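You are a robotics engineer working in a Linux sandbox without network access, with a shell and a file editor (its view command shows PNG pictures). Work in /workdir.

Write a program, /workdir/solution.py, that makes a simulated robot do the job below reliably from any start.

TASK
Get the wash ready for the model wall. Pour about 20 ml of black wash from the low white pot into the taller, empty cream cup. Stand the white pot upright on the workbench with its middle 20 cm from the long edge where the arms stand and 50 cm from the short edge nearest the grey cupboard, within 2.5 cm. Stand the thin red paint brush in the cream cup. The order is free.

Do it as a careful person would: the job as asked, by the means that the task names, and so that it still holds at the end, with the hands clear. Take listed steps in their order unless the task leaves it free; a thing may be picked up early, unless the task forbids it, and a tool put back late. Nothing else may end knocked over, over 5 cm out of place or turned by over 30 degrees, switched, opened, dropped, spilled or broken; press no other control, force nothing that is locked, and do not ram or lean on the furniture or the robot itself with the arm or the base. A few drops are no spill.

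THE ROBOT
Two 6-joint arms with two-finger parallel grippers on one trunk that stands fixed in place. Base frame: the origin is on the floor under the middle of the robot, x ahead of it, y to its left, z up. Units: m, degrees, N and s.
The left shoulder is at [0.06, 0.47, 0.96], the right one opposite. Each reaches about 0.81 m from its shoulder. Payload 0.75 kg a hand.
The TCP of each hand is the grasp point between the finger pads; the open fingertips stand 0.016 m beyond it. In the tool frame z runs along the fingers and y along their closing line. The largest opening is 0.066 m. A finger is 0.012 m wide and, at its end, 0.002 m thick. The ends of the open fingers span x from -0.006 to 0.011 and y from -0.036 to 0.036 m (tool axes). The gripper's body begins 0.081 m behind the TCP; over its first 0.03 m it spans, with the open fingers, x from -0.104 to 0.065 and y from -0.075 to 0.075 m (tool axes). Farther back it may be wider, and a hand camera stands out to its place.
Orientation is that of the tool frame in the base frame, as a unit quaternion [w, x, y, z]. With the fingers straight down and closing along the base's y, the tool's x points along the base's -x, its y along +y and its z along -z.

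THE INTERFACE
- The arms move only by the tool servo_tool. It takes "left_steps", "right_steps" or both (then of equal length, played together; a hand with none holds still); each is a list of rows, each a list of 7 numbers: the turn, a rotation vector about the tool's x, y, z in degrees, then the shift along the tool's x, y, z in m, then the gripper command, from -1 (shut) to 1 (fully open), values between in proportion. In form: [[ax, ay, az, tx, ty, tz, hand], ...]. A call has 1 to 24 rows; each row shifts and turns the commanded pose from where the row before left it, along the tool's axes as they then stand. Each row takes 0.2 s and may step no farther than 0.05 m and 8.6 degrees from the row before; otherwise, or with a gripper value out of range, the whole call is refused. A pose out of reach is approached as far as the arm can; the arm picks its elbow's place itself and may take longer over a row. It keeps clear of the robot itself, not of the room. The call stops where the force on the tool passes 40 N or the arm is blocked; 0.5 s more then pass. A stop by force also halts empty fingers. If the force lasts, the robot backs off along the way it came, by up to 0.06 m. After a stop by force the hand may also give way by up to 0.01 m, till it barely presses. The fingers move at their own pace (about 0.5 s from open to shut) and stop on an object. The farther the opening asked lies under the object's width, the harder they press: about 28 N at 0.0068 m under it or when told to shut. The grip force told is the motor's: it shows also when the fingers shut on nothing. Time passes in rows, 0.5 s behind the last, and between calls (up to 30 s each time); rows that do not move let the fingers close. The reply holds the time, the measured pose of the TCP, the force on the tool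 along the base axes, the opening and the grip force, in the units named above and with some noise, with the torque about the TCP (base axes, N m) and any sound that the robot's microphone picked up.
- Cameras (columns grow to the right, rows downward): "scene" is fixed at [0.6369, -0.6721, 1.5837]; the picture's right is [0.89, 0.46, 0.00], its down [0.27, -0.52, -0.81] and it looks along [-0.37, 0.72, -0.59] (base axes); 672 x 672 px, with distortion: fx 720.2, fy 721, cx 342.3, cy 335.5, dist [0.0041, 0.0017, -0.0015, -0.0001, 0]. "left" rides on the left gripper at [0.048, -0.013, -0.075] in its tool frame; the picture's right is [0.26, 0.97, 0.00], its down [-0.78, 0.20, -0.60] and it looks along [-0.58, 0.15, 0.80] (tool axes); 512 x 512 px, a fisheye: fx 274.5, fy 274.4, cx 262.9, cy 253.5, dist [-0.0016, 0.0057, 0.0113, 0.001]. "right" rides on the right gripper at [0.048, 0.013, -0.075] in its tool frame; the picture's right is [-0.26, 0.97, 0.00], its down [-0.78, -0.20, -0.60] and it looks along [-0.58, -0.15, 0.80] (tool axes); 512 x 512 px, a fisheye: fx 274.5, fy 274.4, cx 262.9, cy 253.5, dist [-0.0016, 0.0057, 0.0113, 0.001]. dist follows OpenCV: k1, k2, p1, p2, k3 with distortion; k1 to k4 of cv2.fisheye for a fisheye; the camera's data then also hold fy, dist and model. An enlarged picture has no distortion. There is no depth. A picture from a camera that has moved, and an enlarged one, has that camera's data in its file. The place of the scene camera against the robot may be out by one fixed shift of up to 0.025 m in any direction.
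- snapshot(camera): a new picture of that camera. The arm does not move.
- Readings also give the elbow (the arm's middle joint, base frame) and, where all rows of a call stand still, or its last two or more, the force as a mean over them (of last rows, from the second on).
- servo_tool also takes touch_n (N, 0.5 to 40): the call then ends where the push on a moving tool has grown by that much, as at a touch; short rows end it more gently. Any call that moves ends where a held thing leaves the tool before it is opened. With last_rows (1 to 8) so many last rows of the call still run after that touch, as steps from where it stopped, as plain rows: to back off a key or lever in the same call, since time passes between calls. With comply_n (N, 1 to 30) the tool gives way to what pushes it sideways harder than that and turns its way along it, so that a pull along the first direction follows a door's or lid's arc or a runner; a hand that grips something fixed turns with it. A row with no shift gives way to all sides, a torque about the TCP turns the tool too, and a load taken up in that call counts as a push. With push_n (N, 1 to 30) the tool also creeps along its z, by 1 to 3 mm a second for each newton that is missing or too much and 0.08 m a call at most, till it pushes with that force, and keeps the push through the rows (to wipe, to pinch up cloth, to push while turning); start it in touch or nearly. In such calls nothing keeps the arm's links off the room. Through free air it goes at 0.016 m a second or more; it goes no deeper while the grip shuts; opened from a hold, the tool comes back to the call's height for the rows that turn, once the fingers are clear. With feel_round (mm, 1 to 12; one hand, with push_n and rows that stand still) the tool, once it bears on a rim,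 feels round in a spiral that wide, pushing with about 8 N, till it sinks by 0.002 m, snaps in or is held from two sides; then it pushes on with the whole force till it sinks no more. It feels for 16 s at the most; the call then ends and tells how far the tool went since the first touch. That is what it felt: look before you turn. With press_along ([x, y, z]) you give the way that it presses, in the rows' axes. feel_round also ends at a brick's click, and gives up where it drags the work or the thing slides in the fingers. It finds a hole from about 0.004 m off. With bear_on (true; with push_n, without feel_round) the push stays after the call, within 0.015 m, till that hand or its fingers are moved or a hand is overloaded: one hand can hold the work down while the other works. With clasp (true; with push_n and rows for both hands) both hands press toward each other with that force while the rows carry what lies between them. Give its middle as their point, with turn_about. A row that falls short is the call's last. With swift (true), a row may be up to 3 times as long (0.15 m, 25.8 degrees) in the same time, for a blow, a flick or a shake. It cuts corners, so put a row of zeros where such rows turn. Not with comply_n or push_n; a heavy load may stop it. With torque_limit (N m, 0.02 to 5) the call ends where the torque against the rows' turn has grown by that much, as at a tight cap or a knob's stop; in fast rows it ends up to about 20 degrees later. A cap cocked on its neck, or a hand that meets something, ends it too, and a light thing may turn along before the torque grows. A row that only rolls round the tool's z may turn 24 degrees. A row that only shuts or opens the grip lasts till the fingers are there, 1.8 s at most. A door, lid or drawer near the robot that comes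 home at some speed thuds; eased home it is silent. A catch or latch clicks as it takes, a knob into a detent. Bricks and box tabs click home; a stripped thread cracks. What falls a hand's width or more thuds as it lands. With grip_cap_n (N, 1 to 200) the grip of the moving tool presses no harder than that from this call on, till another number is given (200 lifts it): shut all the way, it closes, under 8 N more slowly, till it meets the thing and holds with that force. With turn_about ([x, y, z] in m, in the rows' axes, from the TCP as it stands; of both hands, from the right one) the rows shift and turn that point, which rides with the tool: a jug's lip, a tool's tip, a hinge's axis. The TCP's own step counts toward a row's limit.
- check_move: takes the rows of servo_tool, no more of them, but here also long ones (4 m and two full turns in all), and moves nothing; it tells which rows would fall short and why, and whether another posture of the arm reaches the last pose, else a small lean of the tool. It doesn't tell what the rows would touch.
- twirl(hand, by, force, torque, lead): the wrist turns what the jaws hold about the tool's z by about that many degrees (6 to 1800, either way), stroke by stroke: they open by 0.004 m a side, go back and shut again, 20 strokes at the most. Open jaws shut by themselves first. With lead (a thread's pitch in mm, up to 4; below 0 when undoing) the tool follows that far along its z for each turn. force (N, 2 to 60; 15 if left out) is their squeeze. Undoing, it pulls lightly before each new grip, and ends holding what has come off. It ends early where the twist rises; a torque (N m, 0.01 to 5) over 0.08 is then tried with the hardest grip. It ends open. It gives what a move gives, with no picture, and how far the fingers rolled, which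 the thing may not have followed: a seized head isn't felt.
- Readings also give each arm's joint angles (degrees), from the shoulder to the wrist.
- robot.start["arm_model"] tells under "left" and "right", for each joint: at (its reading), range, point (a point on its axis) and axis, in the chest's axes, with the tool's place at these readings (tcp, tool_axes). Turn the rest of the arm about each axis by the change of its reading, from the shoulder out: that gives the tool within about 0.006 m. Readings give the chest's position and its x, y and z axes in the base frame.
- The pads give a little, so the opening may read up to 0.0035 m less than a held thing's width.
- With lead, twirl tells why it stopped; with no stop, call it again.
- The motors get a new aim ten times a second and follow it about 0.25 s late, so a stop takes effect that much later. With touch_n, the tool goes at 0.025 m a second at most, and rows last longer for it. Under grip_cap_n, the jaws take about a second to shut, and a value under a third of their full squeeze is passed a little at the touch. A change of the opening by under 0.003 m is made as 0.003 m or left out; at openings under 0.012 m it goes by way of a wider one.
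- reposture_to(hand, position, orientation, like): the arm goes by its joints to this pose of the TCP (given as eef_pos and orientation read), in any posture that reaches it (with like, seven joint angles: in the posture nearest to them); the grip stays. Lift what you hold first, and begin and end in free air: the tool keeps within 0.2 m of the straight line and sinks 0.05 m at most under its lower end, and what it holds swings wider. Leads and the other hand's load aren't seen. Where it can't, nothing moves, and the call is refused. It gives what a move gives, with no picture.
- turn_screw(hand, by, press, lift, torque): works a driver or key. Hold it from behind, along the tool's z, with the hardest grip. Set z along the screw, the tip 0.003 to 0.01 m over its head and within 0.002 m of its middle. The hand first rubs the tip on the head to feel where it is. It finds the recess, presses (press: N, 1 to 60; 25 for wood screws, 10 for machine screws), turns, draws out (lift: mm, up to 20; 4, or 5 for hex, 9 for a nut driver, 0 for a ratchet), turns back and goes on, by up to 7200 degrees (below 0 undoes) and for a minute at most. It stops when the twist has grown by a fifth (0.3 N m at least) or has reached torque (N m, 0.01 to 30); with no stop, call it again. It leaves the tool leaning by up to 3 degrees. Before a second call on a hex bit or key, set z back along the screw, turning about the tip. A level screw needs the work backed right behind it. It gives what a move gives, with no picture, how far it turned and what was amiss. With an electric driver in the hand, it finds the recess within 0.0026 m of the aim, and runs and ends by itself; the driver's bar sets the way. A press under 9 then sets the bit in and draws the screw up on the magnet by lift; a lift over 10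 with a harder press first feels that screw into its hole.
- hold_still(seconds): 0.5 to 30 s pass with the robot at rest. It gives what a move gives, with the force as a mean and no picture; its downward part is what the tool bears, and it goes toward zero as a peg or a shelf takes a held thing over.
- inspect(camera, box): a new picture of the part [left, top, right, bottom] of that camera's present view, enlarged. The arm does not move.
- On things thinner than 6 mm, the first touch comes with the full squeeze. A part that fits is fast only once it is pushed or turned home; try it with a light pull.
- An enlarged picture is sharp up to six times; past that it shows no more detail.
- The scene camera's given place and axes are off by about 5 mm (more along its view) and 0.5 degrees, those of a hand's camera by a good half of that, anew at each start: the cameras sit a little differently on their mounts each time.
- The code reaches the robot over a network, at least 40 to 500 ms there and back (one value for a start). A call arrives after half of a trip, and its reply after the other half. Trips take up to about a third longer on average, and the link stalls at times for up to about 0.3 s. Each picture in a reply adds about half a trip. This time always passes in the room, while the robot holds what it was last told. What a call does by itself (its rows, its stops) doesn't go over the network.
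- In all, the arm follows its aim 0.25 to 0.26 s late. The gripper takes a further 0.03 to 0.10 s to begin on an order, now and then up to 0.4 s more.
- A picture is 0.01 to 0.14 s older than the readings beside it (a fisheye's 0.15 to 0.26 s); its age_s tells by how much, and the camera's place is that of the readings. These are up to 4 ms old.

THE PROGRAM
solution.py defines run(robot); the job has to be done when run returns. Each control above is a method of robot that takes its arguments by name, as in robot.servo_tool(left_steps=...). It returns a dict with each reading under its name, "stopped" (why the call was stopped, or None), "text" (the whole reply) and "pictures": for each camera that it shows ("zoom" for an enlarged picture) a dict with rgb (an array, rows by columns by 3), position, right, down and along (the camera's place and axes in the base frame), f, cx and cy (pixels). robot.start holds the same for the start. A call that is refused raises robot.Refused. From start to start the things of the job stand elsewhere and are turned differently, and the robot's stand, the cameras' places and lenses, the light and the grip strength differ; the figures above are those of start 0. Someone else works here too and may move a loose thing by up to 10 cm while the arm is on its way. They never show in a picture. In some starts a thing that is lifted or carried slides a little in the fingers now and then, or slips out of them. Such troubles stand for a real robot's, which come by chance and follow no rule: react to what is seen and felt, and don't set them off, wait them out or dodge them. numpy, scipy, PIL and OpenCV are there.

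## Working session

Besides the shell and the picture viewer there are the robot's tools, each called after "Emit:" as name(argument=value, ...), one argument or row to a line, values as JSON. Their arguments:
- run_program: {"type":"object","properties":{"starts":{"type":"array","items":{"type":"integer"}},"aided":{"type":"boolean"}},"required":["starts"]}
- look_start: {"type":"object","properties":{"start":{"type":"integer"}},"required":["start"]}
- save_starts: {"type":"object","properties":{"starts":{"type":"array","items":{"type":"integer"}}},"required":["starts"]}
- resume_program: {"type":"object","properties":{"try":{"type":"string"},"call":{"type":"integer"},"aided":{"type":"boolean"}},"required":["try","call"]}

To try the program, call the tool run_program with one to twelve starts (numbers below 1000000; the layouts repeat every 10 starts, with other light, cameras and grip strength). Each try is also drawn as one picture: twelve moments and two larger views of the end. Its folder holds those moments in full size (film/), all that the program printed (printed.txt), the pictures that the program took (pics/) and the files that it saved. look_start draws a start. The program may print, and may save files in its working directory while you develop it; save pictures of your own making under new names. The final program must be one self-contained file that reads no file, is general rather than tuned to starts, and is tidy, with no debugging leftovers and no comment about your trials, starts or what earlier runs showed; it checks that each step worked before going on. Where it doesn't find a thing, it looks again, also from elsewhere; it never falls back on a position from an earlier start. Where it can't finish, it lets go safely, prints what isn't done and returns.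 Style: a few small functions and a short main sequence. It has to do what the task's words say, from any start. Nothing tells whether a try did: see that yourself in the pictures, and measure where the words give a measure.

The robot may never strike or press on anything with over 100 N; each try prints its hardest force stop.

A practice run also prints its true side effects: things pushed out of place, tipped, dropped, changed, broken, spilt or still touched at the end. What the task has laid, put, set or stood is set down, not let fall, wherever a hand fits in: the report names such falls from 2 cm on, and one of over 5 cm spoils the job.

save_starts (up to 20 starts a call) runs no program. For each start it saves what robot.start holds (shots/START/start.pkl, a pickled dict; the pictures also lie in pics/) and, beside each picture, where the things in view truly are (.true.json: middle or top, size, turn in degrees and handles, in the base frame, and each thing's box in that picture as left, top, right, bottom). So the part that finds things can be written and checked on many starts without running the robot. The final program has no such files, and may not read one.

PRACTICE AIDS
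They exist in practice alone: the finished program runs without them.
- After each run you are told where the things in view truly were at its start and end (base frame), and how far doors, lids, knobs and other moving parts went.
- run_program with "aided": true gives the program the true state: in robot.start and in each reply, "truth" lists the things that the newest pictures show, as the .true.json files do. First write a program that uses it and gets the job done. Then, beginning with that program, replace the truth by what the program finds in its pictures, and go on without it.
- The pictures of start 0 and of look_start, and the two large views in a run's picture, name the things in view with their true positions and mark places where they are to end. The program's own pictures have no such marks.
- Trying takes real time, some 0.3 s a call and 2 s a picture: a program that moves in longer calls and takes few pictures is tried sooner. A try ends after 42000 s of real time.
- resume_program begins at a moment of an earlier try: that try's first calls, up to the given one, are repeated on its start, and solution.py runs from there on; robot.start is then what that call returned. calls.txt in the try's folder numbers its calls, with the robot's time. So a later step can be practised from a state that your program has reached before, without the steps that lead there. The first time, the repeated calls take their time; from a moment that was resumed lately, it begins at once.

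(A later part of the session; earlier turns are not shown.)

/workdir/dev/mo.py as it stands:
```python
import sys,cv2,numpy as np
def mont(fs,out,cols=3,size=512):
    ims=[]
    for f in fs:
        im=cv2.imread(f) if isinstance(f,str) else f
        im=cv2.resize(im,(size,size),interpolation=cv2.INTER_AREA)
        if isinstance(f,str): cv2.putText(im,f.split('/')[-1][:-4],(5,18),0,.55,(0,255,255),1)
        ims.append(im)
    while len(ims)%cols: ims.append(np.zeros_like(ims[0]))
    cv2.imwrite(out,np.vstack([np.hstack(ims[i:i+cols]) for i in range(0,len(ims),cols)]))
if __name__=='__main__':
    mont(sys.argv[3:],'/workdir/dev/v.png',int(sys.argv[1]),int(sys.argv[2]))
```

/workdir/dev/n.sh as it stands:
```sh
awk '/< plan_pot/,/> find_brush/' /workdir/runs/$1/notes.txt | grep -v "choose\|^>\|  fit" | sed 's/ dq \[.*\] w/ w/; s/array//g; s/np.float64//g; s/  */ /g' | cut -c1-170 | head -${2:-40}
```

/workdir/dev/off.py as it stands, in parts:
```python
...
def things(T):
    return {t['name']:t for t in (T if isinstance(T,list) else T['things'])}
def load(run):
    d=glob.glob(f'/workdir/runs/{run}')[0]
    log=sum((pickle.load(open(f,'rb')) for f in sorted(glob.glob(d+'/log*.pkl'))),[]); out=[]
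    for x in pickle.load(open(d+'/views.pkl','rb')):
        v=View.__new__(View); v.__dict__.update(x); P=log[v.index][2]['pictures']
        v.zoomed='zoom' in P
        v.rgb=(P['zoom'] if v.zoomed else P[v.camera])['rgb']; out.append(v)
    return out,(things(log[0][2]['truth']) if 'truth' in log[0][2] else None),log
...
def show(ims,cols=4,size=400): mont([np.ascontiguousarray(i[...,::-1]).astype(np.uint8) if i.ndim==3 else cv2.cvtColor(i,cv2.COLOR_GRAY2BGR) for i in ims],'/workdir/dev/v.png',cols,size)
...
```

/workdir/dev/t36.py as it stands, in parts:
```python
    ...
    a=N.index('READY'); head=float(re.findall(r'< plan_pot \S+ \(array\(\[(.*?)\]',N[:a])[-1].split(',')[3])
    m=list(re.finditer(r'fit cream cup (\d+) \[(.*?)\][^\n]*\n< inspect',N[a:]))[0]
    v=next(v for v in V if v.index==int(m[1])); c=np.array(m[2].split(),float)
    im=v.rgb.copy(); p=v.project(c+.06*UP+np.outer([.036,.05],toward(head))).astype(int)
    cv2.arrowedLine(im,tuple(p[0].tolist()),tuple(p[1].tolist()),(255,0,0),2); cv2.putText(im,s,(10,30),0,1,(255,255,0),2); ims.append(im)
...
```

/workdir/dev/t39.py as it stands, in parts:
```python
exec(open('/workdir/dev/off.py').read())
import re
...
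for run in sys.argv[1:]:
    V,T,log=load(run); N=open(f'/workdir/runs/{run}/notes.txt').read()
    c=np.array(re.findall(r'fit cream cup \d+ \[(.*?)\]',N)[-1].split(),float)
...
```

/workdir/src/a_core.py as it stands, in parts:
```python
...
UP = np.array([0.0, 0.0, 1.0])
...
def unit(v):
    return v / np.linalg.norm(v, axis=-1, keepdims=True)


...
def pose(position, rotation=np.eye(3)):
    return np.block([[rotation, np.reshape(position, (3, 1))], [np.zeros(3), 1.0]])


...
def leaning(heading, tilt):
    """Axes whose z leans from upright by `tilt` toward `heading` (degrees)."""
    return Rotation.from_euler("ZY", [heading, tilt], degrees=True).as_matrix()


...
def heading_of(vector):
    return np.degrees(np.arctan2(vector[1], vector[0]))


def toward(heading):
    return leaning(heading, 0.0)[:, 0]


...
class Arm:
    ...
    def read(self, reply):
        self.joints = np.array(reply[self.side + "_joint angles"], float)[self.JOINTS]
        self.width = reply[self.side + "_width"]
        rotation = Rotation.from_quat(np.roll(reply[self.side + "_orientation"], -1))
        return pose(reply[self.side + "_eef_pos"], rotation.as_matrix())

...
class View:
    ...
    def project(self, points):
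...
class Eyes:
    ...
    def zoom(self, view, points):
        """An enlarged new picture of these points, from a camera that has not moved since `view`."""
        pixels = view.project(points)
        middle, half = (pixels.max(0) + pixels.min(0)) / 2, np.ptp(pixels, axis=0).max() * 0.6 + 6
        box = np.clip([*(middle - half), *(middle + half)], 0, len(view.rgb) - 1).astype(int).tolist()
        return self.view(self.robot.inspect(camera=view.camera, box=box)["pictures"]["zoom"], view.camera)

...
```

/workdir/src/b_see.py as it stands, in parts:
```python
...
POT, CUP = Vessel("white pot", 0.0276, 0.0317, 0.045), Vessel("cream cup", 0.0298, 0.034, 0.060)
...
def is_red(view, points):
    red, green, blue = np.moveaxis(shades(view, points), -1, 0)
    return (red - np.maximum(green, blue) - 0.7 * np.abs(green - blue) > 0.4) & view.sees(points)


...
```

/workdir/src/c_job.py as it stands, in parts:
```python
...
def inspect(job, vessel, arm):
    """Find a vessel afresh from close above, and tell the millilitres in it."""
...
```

View /workdir/dev/v.png

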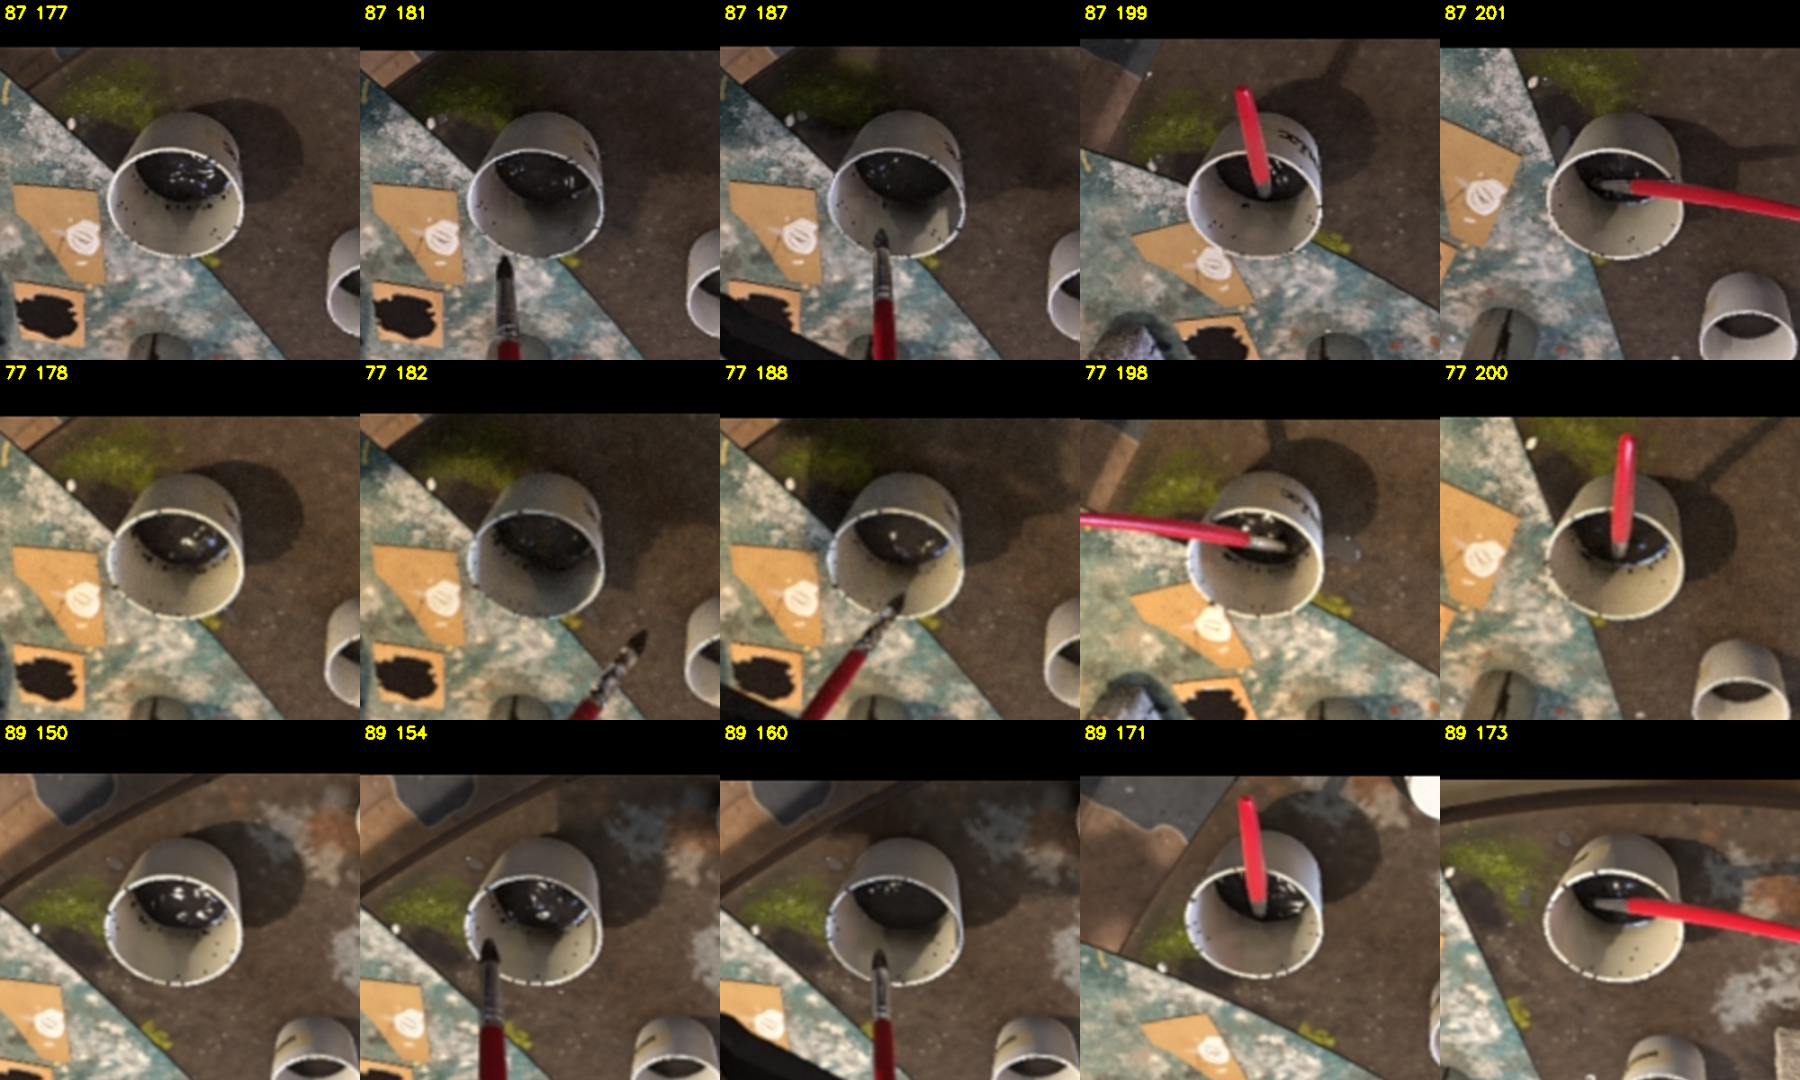

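```bash
cd /workdir && cat > dev/t40.py <<'E'
exec(open('/workdir/dev/off.py').read())
import re
ims=[]
for run in sys.argv[1:]:
    V,T,log=load(run); N=open(f'/workdir/runs/{run}/notes.txt').read()
    M=re.findall(r'fit cream cup (\d+) \[(.*?)\][^\n]*\n> brush_stands',N)
    for d in (0,2):
      for i,c in (M[0],M[-1]):
        c=np.array(c.split(),float); v=next(v for v in V if v.index==int(i)+d)
        m=v.project(c+.025*UP); h=np.linalg.norm(v.project(c+.025*UP+v.pose[:3,0]*.075)-m); k=500/2/h
        im=cv2.warpAffine(v.rgb,np.array([[k,0,(h-m[0])*k],[0,k,(h-m[1])*k]]),(500,500),flags=cv2.INTER_CUBIC); im=(255*(im/255)**.7).astype(np.uint8); cv2.putText(im,run[-2:]+' %d'%v.index,(5,20),0,.6,(255,255,0),2); ims.append(im)
show(ims,4,440)
E
OMP_NUM_THREADS=1 python3 dev/t40.py 028_start87; ls runs/028_start87/film | head -20
```

```text
00_0s.png
01_16s.png
02_42s.png
03_60s.png
04_91s.png
05_137s.png
06_177s.png
07_200s.png
08_251s.png
09_292s.png
10_359s.png
11_403s.png
```

View /workdir/dev/v.png

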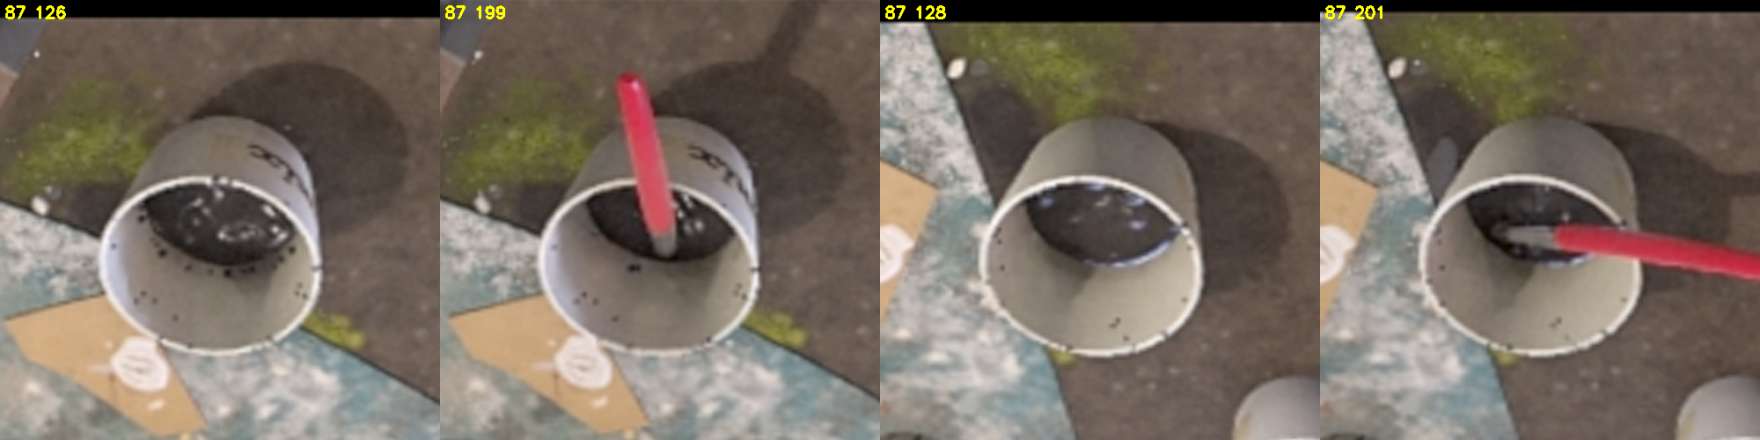

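```bash
cd /workdir && cat > dev/t41.py <<'E'
exec(open('/workdir/dev/off.py').read())
import re
ims=[]
for run in sys.argv[1:]:
    V,T,log=load(run); N=open(f'/workdir/runs/{run}/notes.txt').read()
    M=re.findall(r'fit cream cup (\d+) \[(.*?)\][^\n]*\n> brush_stands',N)
    c=np.array(M[-1][1].split(),float); views=[next(v for v in V if v.index==int(M[-1][0])+d) for d in (0,2)]
    ways = np.array([leaning(*a)[:, 2] for a in product(range(0, 360, 2), range(20, 52, 2))])
    lines = (c + CUP.height * UP + (CUP.rim - 0.007) * unit(ways * [1, 1, 0]))[:, None] + np.linspace(0.0, 0.08, 40)[:, None] * ways[:, None]
    w=ways[np.min([is_red(v, lines).mean(1) for v in views], 0).argmax()]; t=-unit(w*[1,1,0])
    d=2*int(np.argmax([(v.position-c)@t for v in views]))
    for i,cc in (M[0],M[-1]):
        cc=np.array(cc.split(),float); v=next(v for v in V if v.index==int(i)+d); p=cc+.03*t+.01*UP
        m=v.project(p); h=np.linalg.norm(v.project(p+v.pose[:3,0]*.05)-m); k=300/2/h
        im=cv2.warpAffine(v.rgb,np.array([[k,0,(h-m[0])*k],[0,k,(h-m[1])*k]]),(300,300),flags=cv2.INTER_CUBIC); im=(255*(im/255)**.7).astype(np.uint8); cv2.putText(im,run[-2:]+' %d'%v.index,(5,20),0,.6,(255,255,0),2); ims.append(im)
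show(ims,8,220)
E
OMP_NUM_THREADS=1 python3 dev/t41.py 028_start8{0,1,2,3,4,6,7,8,9} 025_start7{0,1,2,3,4,5,6,7,8,9}
```

```text
Traceback (most recent call last):
  File "/workdir/dev/t41.py", line 7, in <module>
    c=np.array(M[-1][1].split(),float); views=[next(v for v in V if v.index==int(M[-1][0])+d) for d in (0,2)]
               ~^^^^
IndexError: list index out of range
```

View /workdir/dev/v.png

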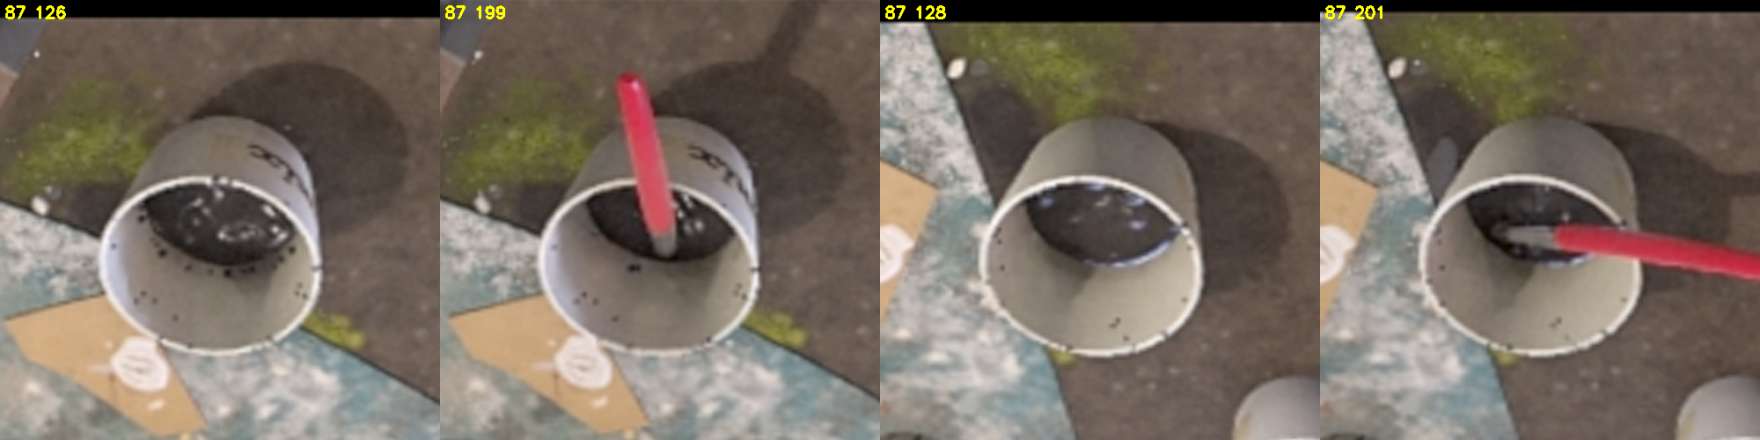

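```bash
cd /workdir && grep -c "> brush_stands" runs/028_*/notes.txt runs/025_*/notes.txt | tr '\n' ' '; for f in runs/028_*/notes.txt runs/025_*/notes.txt; do grep -B1 "> brush_stands" $f | grep -c "fit cream"; done | tr '\n' ' '; sed -i 's/^    c=np.array(M\[-1\]/    if not M: print("skip",run); continue\n&/' dev/t41.py;  OMP_NUM_THREADS=1 python3 dev/t41.py 028_start8{0,1,2,3,4,6,7,8,9} 025_start7{0,1,2,3,4,5,6,7,8,9}
```

```text
runs/028_start80/notes.txt:3 runs/028_start81/notes.txt:2 runs/028_start82/notes.txt:2 runs/028_start83/notes.txt:2 runs/028_start84/notes.txt:2 runs/028_start85/notes.txt:4 runs/028_start86/notes.txt:3 runs/028_start87/notes.txt:3 runs/028_start88/notes.txt:3 runs/028_start89/notes.txt:2 runs/025_start70/notes.txt:3 runs/025_start71/notes.txt:2 runs/025_start72/notes.txt:2 runs/025_start73/notes.txt:2 runs/025_start74/notes.txt:2 runs/025_start75/notes.txt:2 runs/025_start76/notes.txt:2 runs/025_start77/notes.txt:2 runs/025_start78/notes.txt:2 runs/025_start79/notes.txt:2 3 2 2 2 2 4 3 3 0 2 3 2 2 1 2 1 2 2 0 1 skip 028_start88
skip 025_start78
```

View /workdir/dev/v.png

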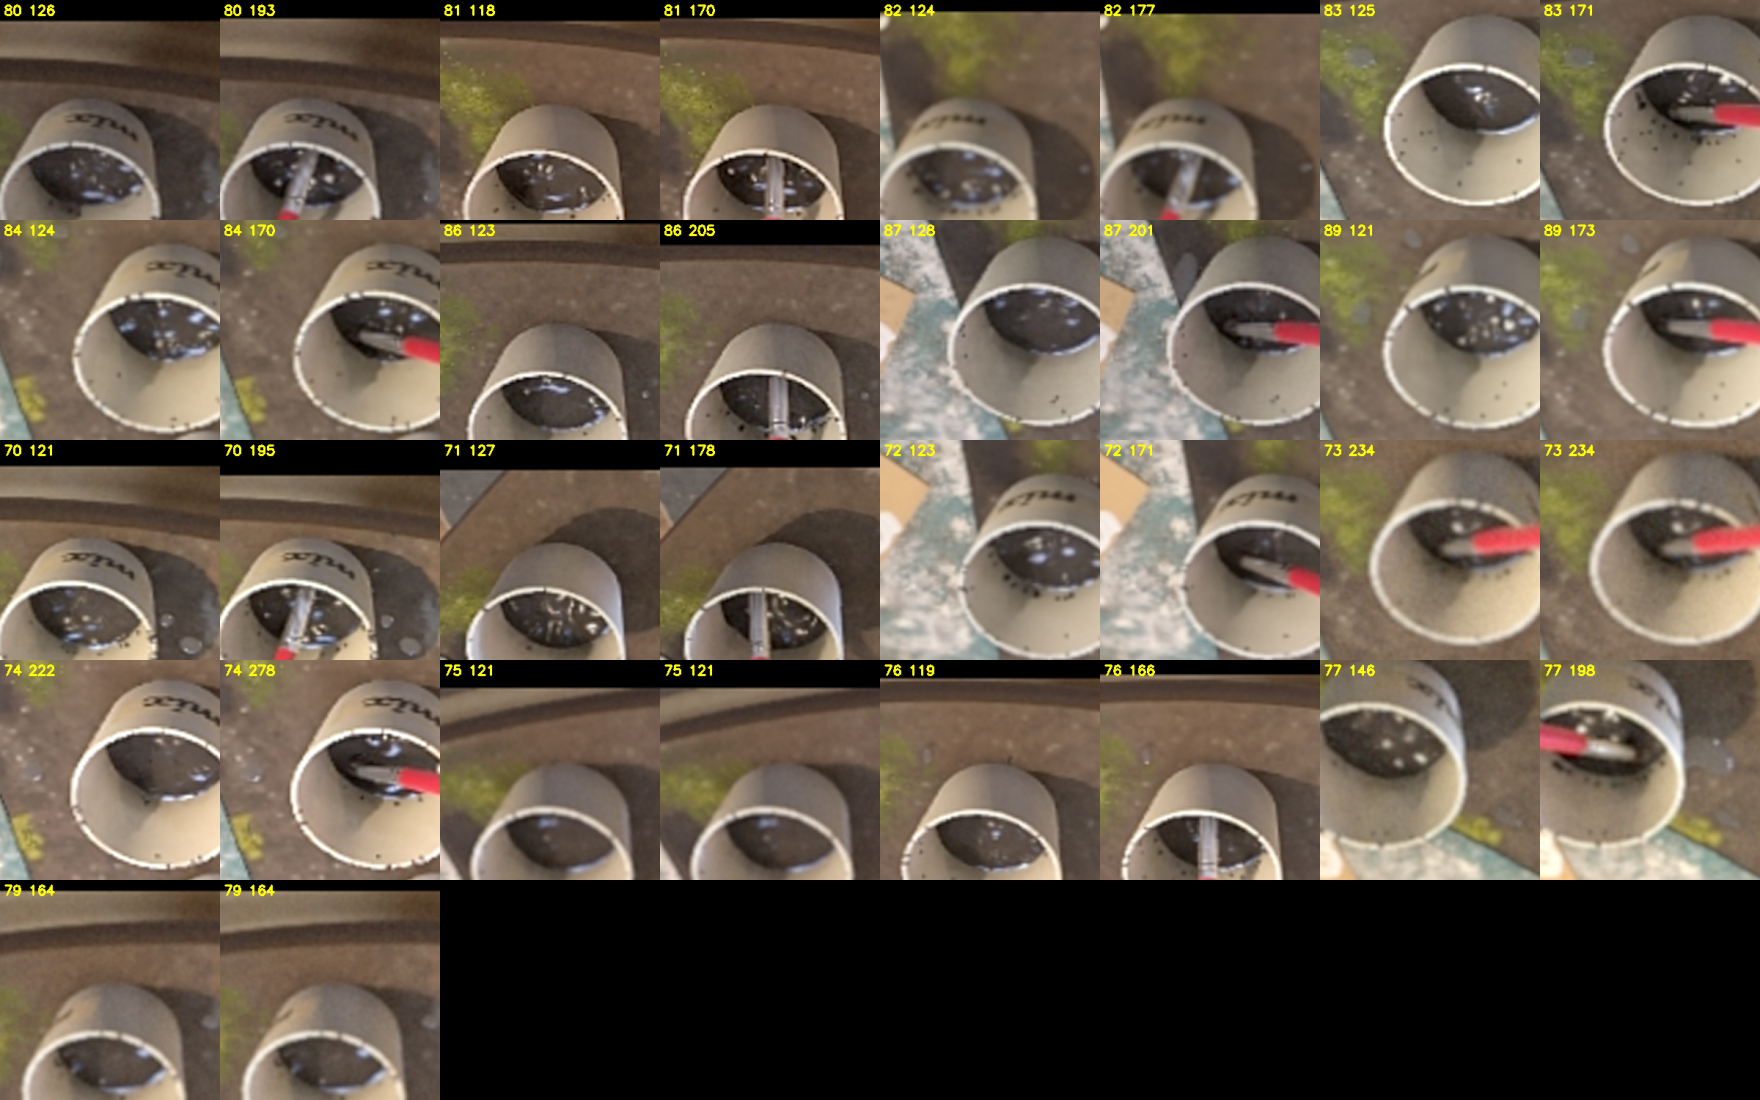

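```bash
cd /workdir && tail -18 runs/028_start87/calls.txt | cut -c1-120; cat > solution.py <<'E'
def run(robot):
    for i in range(4):
        r = robot.inspect(camera="left", box=[190, 0, 370, 180])
        T = r["truth"]; T = T if isinstance(T, list) else T["things"]
        if i in (0, 3): print([t for t in T if t["name"] in ("red paint brush", "mixing cup")])
        robot.hold_still(seconds=20)
E
```

```text
189 365.0 s servo_tool
190 365.9 s servo_tool
191 366.9 s servo_tool
192 371.7 s servo_tool
193 373.4 s servo_tool
194 375.0 s servo_tool
195 379.4 s servo_tool
196 384.9 s servo_tool
197 387.4 s servo_tool
198 389.2 s servo_tool
199 389.7 s snapshot
200 393.1 s servo_tool
201 393.6 s snapshot
202 398.5 s servo_tool
203 399.7 s servo_tool
204 401.1 s servo_tool
205 402.0 s servo_tool
206 403.4 s servo_tool
```

Emit:
resume_program(
  try="028_start87",
  call=201,
  aided=true,
)

```text
start 87: the program ran to its end; ended at 477 s after 8 calls; force stops 0; side effects: spilled 6 ml or g; something was spilt; picture: runs/029_start87/film.png
truly, at the start (base frame, m): wash pot middle [0.665, 0.197, 0.883], turned 14.0 degrees; mixing cup middle [0.384, 0.125, 0.89], turned 167.0 degrees; workbench top [0.7, -0.14, 0.86], turned 90.0 degrees; red paint brush middle [0.309, -0.182, 0.867], turned 91.0 degrees; lid middle [0.35, 0.3, 0.953], turned 65.0 degrees; lid middle [0.358, 0.358, 0.953], turned 77.0 degrees; black paint bottle middle [0.35, 0.3, 0.909], turned 65.0 degrees; model wall middle [0.406, -0.1, 0.895], turned 137.0 degrees; white paint bottle middle [0.358, 0.358, 0.909], turned 77.0 degrees; lid middle [0.35, 0.416, 0.953], turned 89.0 degrees; long palette middle [0.393, 0.034, 0.864], turned 90.0 degrees; cracked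 wall end middle [0.453, -0.144, 0.88], turned 137.0 degrees; square palette middle [0.448, -0.038, 0.864], turned 90.0 degrees; grey paint bottle middle [0.35, 0.416, 0.909], turned 89.0 degrees; small model wall middle [0.47, 0.331, 0.889], turned -84.0 degrees; lid middle [0.358, 0.474, 0.953], turned 101.0 degrees
truly, at the end (base frame, m): wash pot middle [0.499, 0.198, 0.883], turned 6.0 degrees; mixing cup middle [0.384, 0.125, 0.89], turned 167.0 degrees; workbench top [0.7, -0.14, 0.86], turned 90.0 degrees; red paint brush middle [0.369, 0.156, 0.931], turned -61.0 degrees; lid middle [0.35, 0.3, 0.953], turned 65.0 degrees; lid middle [0.358, 0.358, 0.953], turned 77.0 degrees; black paint bottle middle [0.35, 0.3, 0.909], turned 65.0 degrees; foam offcut middle [0.33, 0.082, 0.861], turned 140.0 degrees; dryer speed switch middle [0.437, -0.426, 0.91], slid to 0.0 (shut 0.0, open 0.02); dryer heat switch middle [0.431, -0.374, 0.902], slid to 0.01 (shut 0.0, open 0.02); long palette middle [0.393, 0.034, 0.864], turned 90.0 degrees; white paint bottle middle [0.358, 0.358, 0.909], turned 77.0 degrees; lid middle [0.35, 0.416, 0.953], turned 89.0 degrees; hair dryer middle [0.487, -0.419, 0.9], turned 6.0 degrees; small model wall middle [0.47, 0.331, 0.889], turned -84.0 degrees; grey paint bottle middle [0.35, 0.416, 0.909], turned 89.0 degrees
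truly, parts that move: water spray bottle trigger turns from 0 (shut) to 20 (open) degrees: -0 at the start, -0 to -0 on the way, -0 at the end; dryer speed switch slides from 0 (shut) to 20 (open) mm: 0 at the start, 0 to 0 on the way, 0 at the end; dryer heat switch slides from 0 (shut) to 20 (open) mm: 10 at the start, 10 to 10 on the way, 10 at the end
[{'name': 'mixing cup', 'centre': [0.384, 0.125, 0.89], 'size': [0.068, 0.066, 0.06], 'yaw': 167.0, 'tilt': 0, 'foot_top_z': [0.86, 0.92]}, {'name': 'red paint brush', 'centre': [0.369, 0.156, 0.931], 'size': [0.18, 0.009, 0.009], 'yaw': -60.0, 'tilt': 85, 'foot_top_z': [0.861, 1.0]}]
[{'name': 'mixing cup', 'centre': [0.384, 0.125, 0.89], 'size': [0.068, 0.066, 0.06], 'yaw': 167.0, 'tilt': 0, 'foot_top_z': [0.86, 0.92]}, {'name': 'red paint brush', 'centre': [0.369, 0.156, 0.931], 'size': [0.18, 0.009, 0.009], 'yaw': -61.0, 'tilt': 85, 'foot_top_z': [0.861, 1.0]}]
```

```bash
cd /workdir; ls runs/029_start87/pics | head; python3 - <<'E'
exec(open('/workdir/dev/off.py').read())
show([cv2.imread(f)[...,::-1] for f in sorted(glob.glob('runs/029_start87/pics/*zoom.png'))[-4:]],4,440)
V,T,log=load('025_start77'); print([t for t in things(log[200][2]['truth']).values() if t['name'] in ('red paint brush','mixing cup')])
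E
```

```text
236_left.json
236_left.png
237_zoom.json
237_zoom.png
240_zoom.json
240_zoom.png
242_zoom.json
242_zoom.png
245_zoom.json
245_zoom.png
[{'name': 'mixing cup', 'centre': [0.383, 0.125, 0.89], 'size': [0.068, 0.066, 0.06], 'yaw': 166.0, 'tilt': 0, 'foot_top_z': [0.86, 0.92]}, {'name': 'red paint brush', 'centre': [0.35, 0.134, 0.93], 'size': [0.18, 0.009, 0.009], 'yaw': -15.0, 'tilt': 102, 'foot_top_z': [0.861, 1.0]}]
```

View /workdir/dev/v.png

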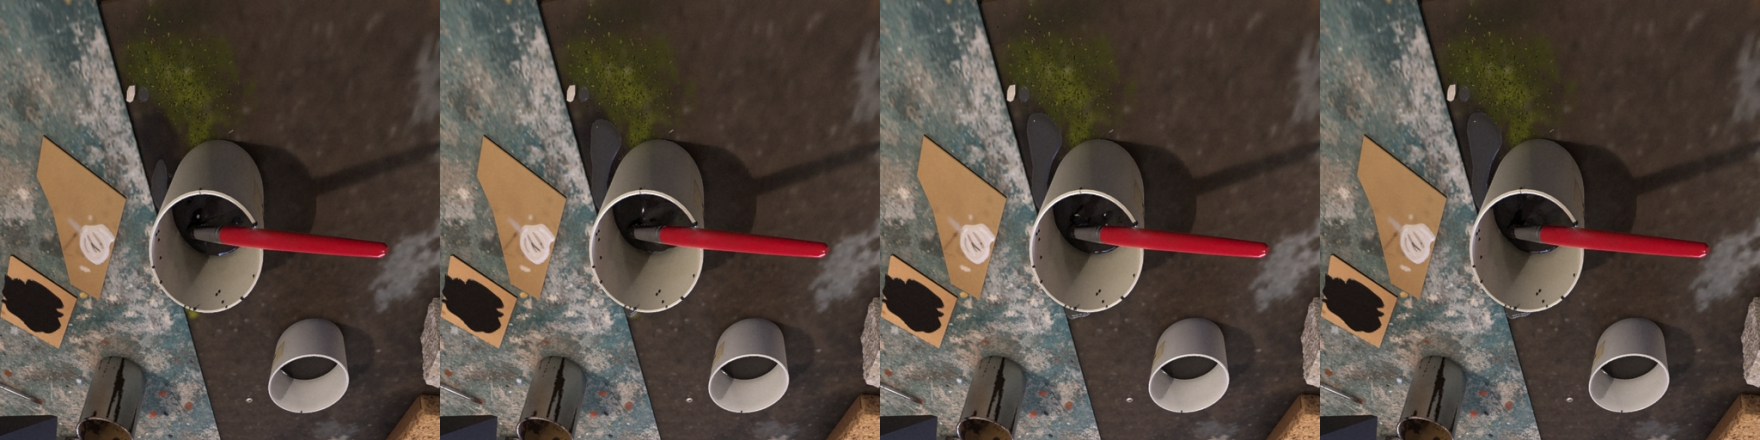

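```bash
cd /workdir && cat > dev/t42.py <<'E'
exec(open('/workdir/dev/off.py').read())
for s in range(70,80):
    V,T,log=load(f'025_start{s}')
    i0=max(i for i,(n,k,r) in enumerate(log) if .002<r.get('right_width',0)<.011)
    out=[]
    for i in (i0,i0+1,i0+2,len(log)-1):
        t=things(log[i][2]['truth']); b,c=t.get('red paint brush'),t.get('mixing cup')
        if not b or not c: continue
        m=(np.array(b['centre'])-c['centre'])*1000; z=b['foot_top_z']; th=np.arccos(min(1,(z[1]-z[0]-.002)/.18))
        tip=m[:2]+90*np.sin(th)*toward(b['yaw'])[:2]
        out.append(f"z{z[0]*1000-860:.0f},{z[1]*1000-860:.0f} r{np.linalg.norm(tip):.0f}")
    print(s,' | '.join(out),'yaw',b['yaw'],'tilt',b['tilt'],'az %.0f'%((heading_of(tip)-c['yaw'])%360),'mod %.0f'%((heading_of(tip)-c['yaw'])%(360/14)),'skew %.0f'%((heading_of(tip)-b['yaw']+180)%360-180))
E
OMP_NUM_THREADS=1 python3 dev/t42.py
```

```text
70 z6,168 r8 | z2,157 r17 | z1,141 r23 | z1,141 r23 yaw 165.0 tilt 82 az 270 mod 13 skew 3
71 z5,165 r11 | z0,145 r22 | z0,142 r23 | z0,142 r23 yaw 143.0 tilt 68 az 103 mod 0 skew 14
72 z6,167 r14 | z0,142 r23 | z0,142 r23 | z0,142 r22 yaw -68.0 tilt 64 az 16 mod 16 skew 8
73 z2,162 r5 | z0,141 r23 | z0,141 r23 | z0,141 r23 yaw -46.0 tilt 66 az 129 mod 0 skew 2
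74 z1,160 r15 | z1,141 r23 | z1,141 r23 | z1,141 r24 yaw -60.0 tilt 49 az 52 mod 1 skew 6
75 z3,162 r11 | z1,141 r24 | z1,141 r24 | z1,141 r23 yaw -61.0 tilt 48 az 326 mod 18 skew 8
76 z6,165 r8 | z0,141 r23 | z0,141 r23 | z0,141 r23 yaw -174.0 tilt 64 az 159 mod 5 skew -1
77 z2,158 r7 | z1,141 r24 | z1,141 r24 | z1,140 r24 yaw -15.0 tilt 102 az 179 mod 25 skew 0
78 z6,168 r13 | z2,158 r21 | z1,141 r24 | z1,141 r23 yaw 164.0 tilt 98 az 59 mod 8 skew 1
79 z4,164 r12 | z0,141 r23 | z0,141 r23 | z0,141 r23 yaw -59.0 tilt 65 az 344 mod 9 skew 8
```

```bash
cd /workdir && f() { sed 's/ dq \[.*\] w/ w/; s/array//g; s/np.float64//g; s/  */ /g' | cut -c1-170; }; awk '/> find_brush/,0' runs/028_start85/notes.txt | grep "< find_brush" | f | head -12; echo; grep -B4 -A3 "^STOP" runs/028_start86/notes.txt | tail -18 | head -9 | f; echo; awk '/> track_brush/,0' runs/028_start89/notes.txt | grep "< track_brush\| right " | f | head -12; python3 - <<'E'
exec(open('/workdir/dev/off.py').read())
V,T,log=load('028_start85'); R=[v for v in V if v.camera=='right' and v.index>100]; print([v.index for v in R]); show([v.rgb for v in R[:3]],3,512)
E
```

```text
< find_brush 0.3s Brush(tip=([ 0.3061, -0.1411, 0.867 ]), along=([ 0.0458, -0.9989, -0. ]), handle=(0.11905551306560563))
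< find_brush 0.0s Brush(tip=([ 0.3059, -0.1413, 0.867 ]), along=([ 0.0185, -0.9998, 0. ]), handle=(0.11903160364028124))
< find_brush 0.0s None
< find_brush 0.2s Brush(tip=([ 0.3188, -0.2946, 0.867 ]), along=([-0.0407, 0.9992, -0. ]), handle=(0.11976559488304536))
< find_brush 0.0s Brush(tip=([ 0.3121, -0.0617, 0.867 ]), along=([-0.0074, -1. , -0. ]), handle=(0.12202670191139516))
< find_brush 0.3s Brush(tip=([ 0.3187, -0.2946, 0.867 ]), along=([-0.0398, 0.9992, -0. ]), handle=(0.11975987990077121))
< find_brush 0.0s Brush(tip=([ 0.3122, -0.0618, 0.867 ]), along=([-0.0089, -1. , -0. ]), handle=(0.12202886120712368))
< find_brush 0.2s Brush(tip=([ 0.3187, -0.2946, 0.867 ]), along=([-0.0405, 0.9992, -0. ]), handle=(0.11975781894856954))
< find_brush 0.0s Brush(tip=([ 0.3112, -0.0615, 0.867 ]), along=([-0.0023, -1. , 0. ]), handle=(0.12264632672362534))

 mv 139 right 278.8 [ 0.354 -0.204 0.893] err [-0.1 -0.6 -0.2] [0. 0.1 0.2] q [ 40. 14. 104. 4. 62. 126.] w 0.0241
 mv 140 right 280.0 [ 0.354 -0.204 0.887] err [-0.7 -0.8 -0.3] [0. 0. 0.2] q [ 40. 14. 104. 4. 61. 126.] w 0.0241
STOP 141 stopped in row 10 (right hand): the force on the tool changed by as much as was asked; the commanded pose now lies on the row's line, as far along as the tool go
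 mv 142 right 283.6 [ 0.354 -0.204 0.874] err [-0.7 -0.7 23.7] [0. 0.1 0.3] q [ 40. 15. 105. 4. 59. 125.] w 0.0238
 mv 144 right 286.7 [ 0.352 -0.202 0.892] err [-2. 0.7 -6.1] [-0.4 0.6 -0.3] q [ 40. 14. 103. 4. 62. 126.] w 0.0061
STOP 145 stopped in row 5 (right hand): the held thing left the tool; the commanded pose is now the measured one
 mv 146 right 289.7 [ 0.352 -0.202 0.958] err [ -0.7 0.6 -122.4] [-0.5 0.6 0. ] q [ 40. 10. 96. 4. 75. 126.] w 0.0
 mv 147 left 290.6 [0.282 0.399 1.138] err [ 2. -0.6 -2.4] [-0.4 0.8 -0.2] q [-24. -35. 120. 50. 92. -86.] w 0.0659
 mv 149 right 293.7 [ 0.351 -0.201 1.017] err [-1.2 0.4 -3.1] [-0.1 0.4 -0. ] q [ 40. 8. 87. 4. 86. 126.] w 0.0

< track_brush 0.2s (([0.4096, 0.1214, 0.8616]), ([ 0.0023, -0. , 0.0003, -0. , -0.031 , 0. ]))
 mv 155 right 349.5 [0.407 0.126 1.043] err [ -4.6 2.5 -11.1] [-0.6 0.9 0.3] q [ 63. 34. 76. -129. 22. 135.] w 0.0062
 mv 156 right 350.7 [0.408 0.128 1.049] err [-3.7 3.9 -4.7] [-0.6 -0.3 0.4] q [ 63. 34. 76. -129. 22. 134.] w 0.0062
 mv 157 right 351.8 [0.41 0.125 1.043] err [ -1.7 1.1 -11.4] [-0.8 0.8 0.4] q [ 63. 34. 76. -130. 21. 136.] w 0.0062
 mv 158 right 352.9 [0.41 0.125 1.047] err [-1.2 1.1 -6.9] [-0.3 0.8 0.3] q [ 63. 34. 76. -130. 21. 136.] w 0.0062
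< track_brush 0.2s (([0.4084, 0.1219, 0.8614]), ([ 0.0027, -0. , -0.0001, 0. , -0.0266, 0. ]))
 mv 161 right 357.2 [0.404 0.129 0.998] err [-6.4 4.2 -5.1] [-0.6 0.1 0.6] q [ 64. 38. 79. -140. 27. 147.] w 0.0062
 mv 162 right 358.3 [0.409 0.124 0.998] err [-1.5 -0.1 -5.5] [-0.3 0. -0. ] q [ 63. 38. 79. -141. 27. 148.] w 0.0062
 mv 163 right 359.4 [0.411 0.124 1.004] err [0.3 0.1 0.2] [0.1 0.1 0. ] q [ 63. 38. 79. -141. 27. 148.] w 0.0062
 mv 164 right 364.8 [0.368 0.156 0.965] err [-10.4 6. -1.9] [-0.2 0.3 1.2] q [ 68. 43. 77. -138. 31. 116.] w 0.0062
 mv 167 right 373.4 [0.34 0.11 1.076] err [-3.2 1.8 3.2] [-0.1 0. 0.5] q [ 70. 24. 87. -122. 26. 99.] w 0.0502
 mv 169 right 381.9 [ 0.275 -0.398 1.147] err [-5.1 1.3 6.6] [-1.5 -1.4 -0.5] q [-25. -37. 119. 51. 95. -84.] w 0.0502
[132, 137, 155, 173, 191]
```

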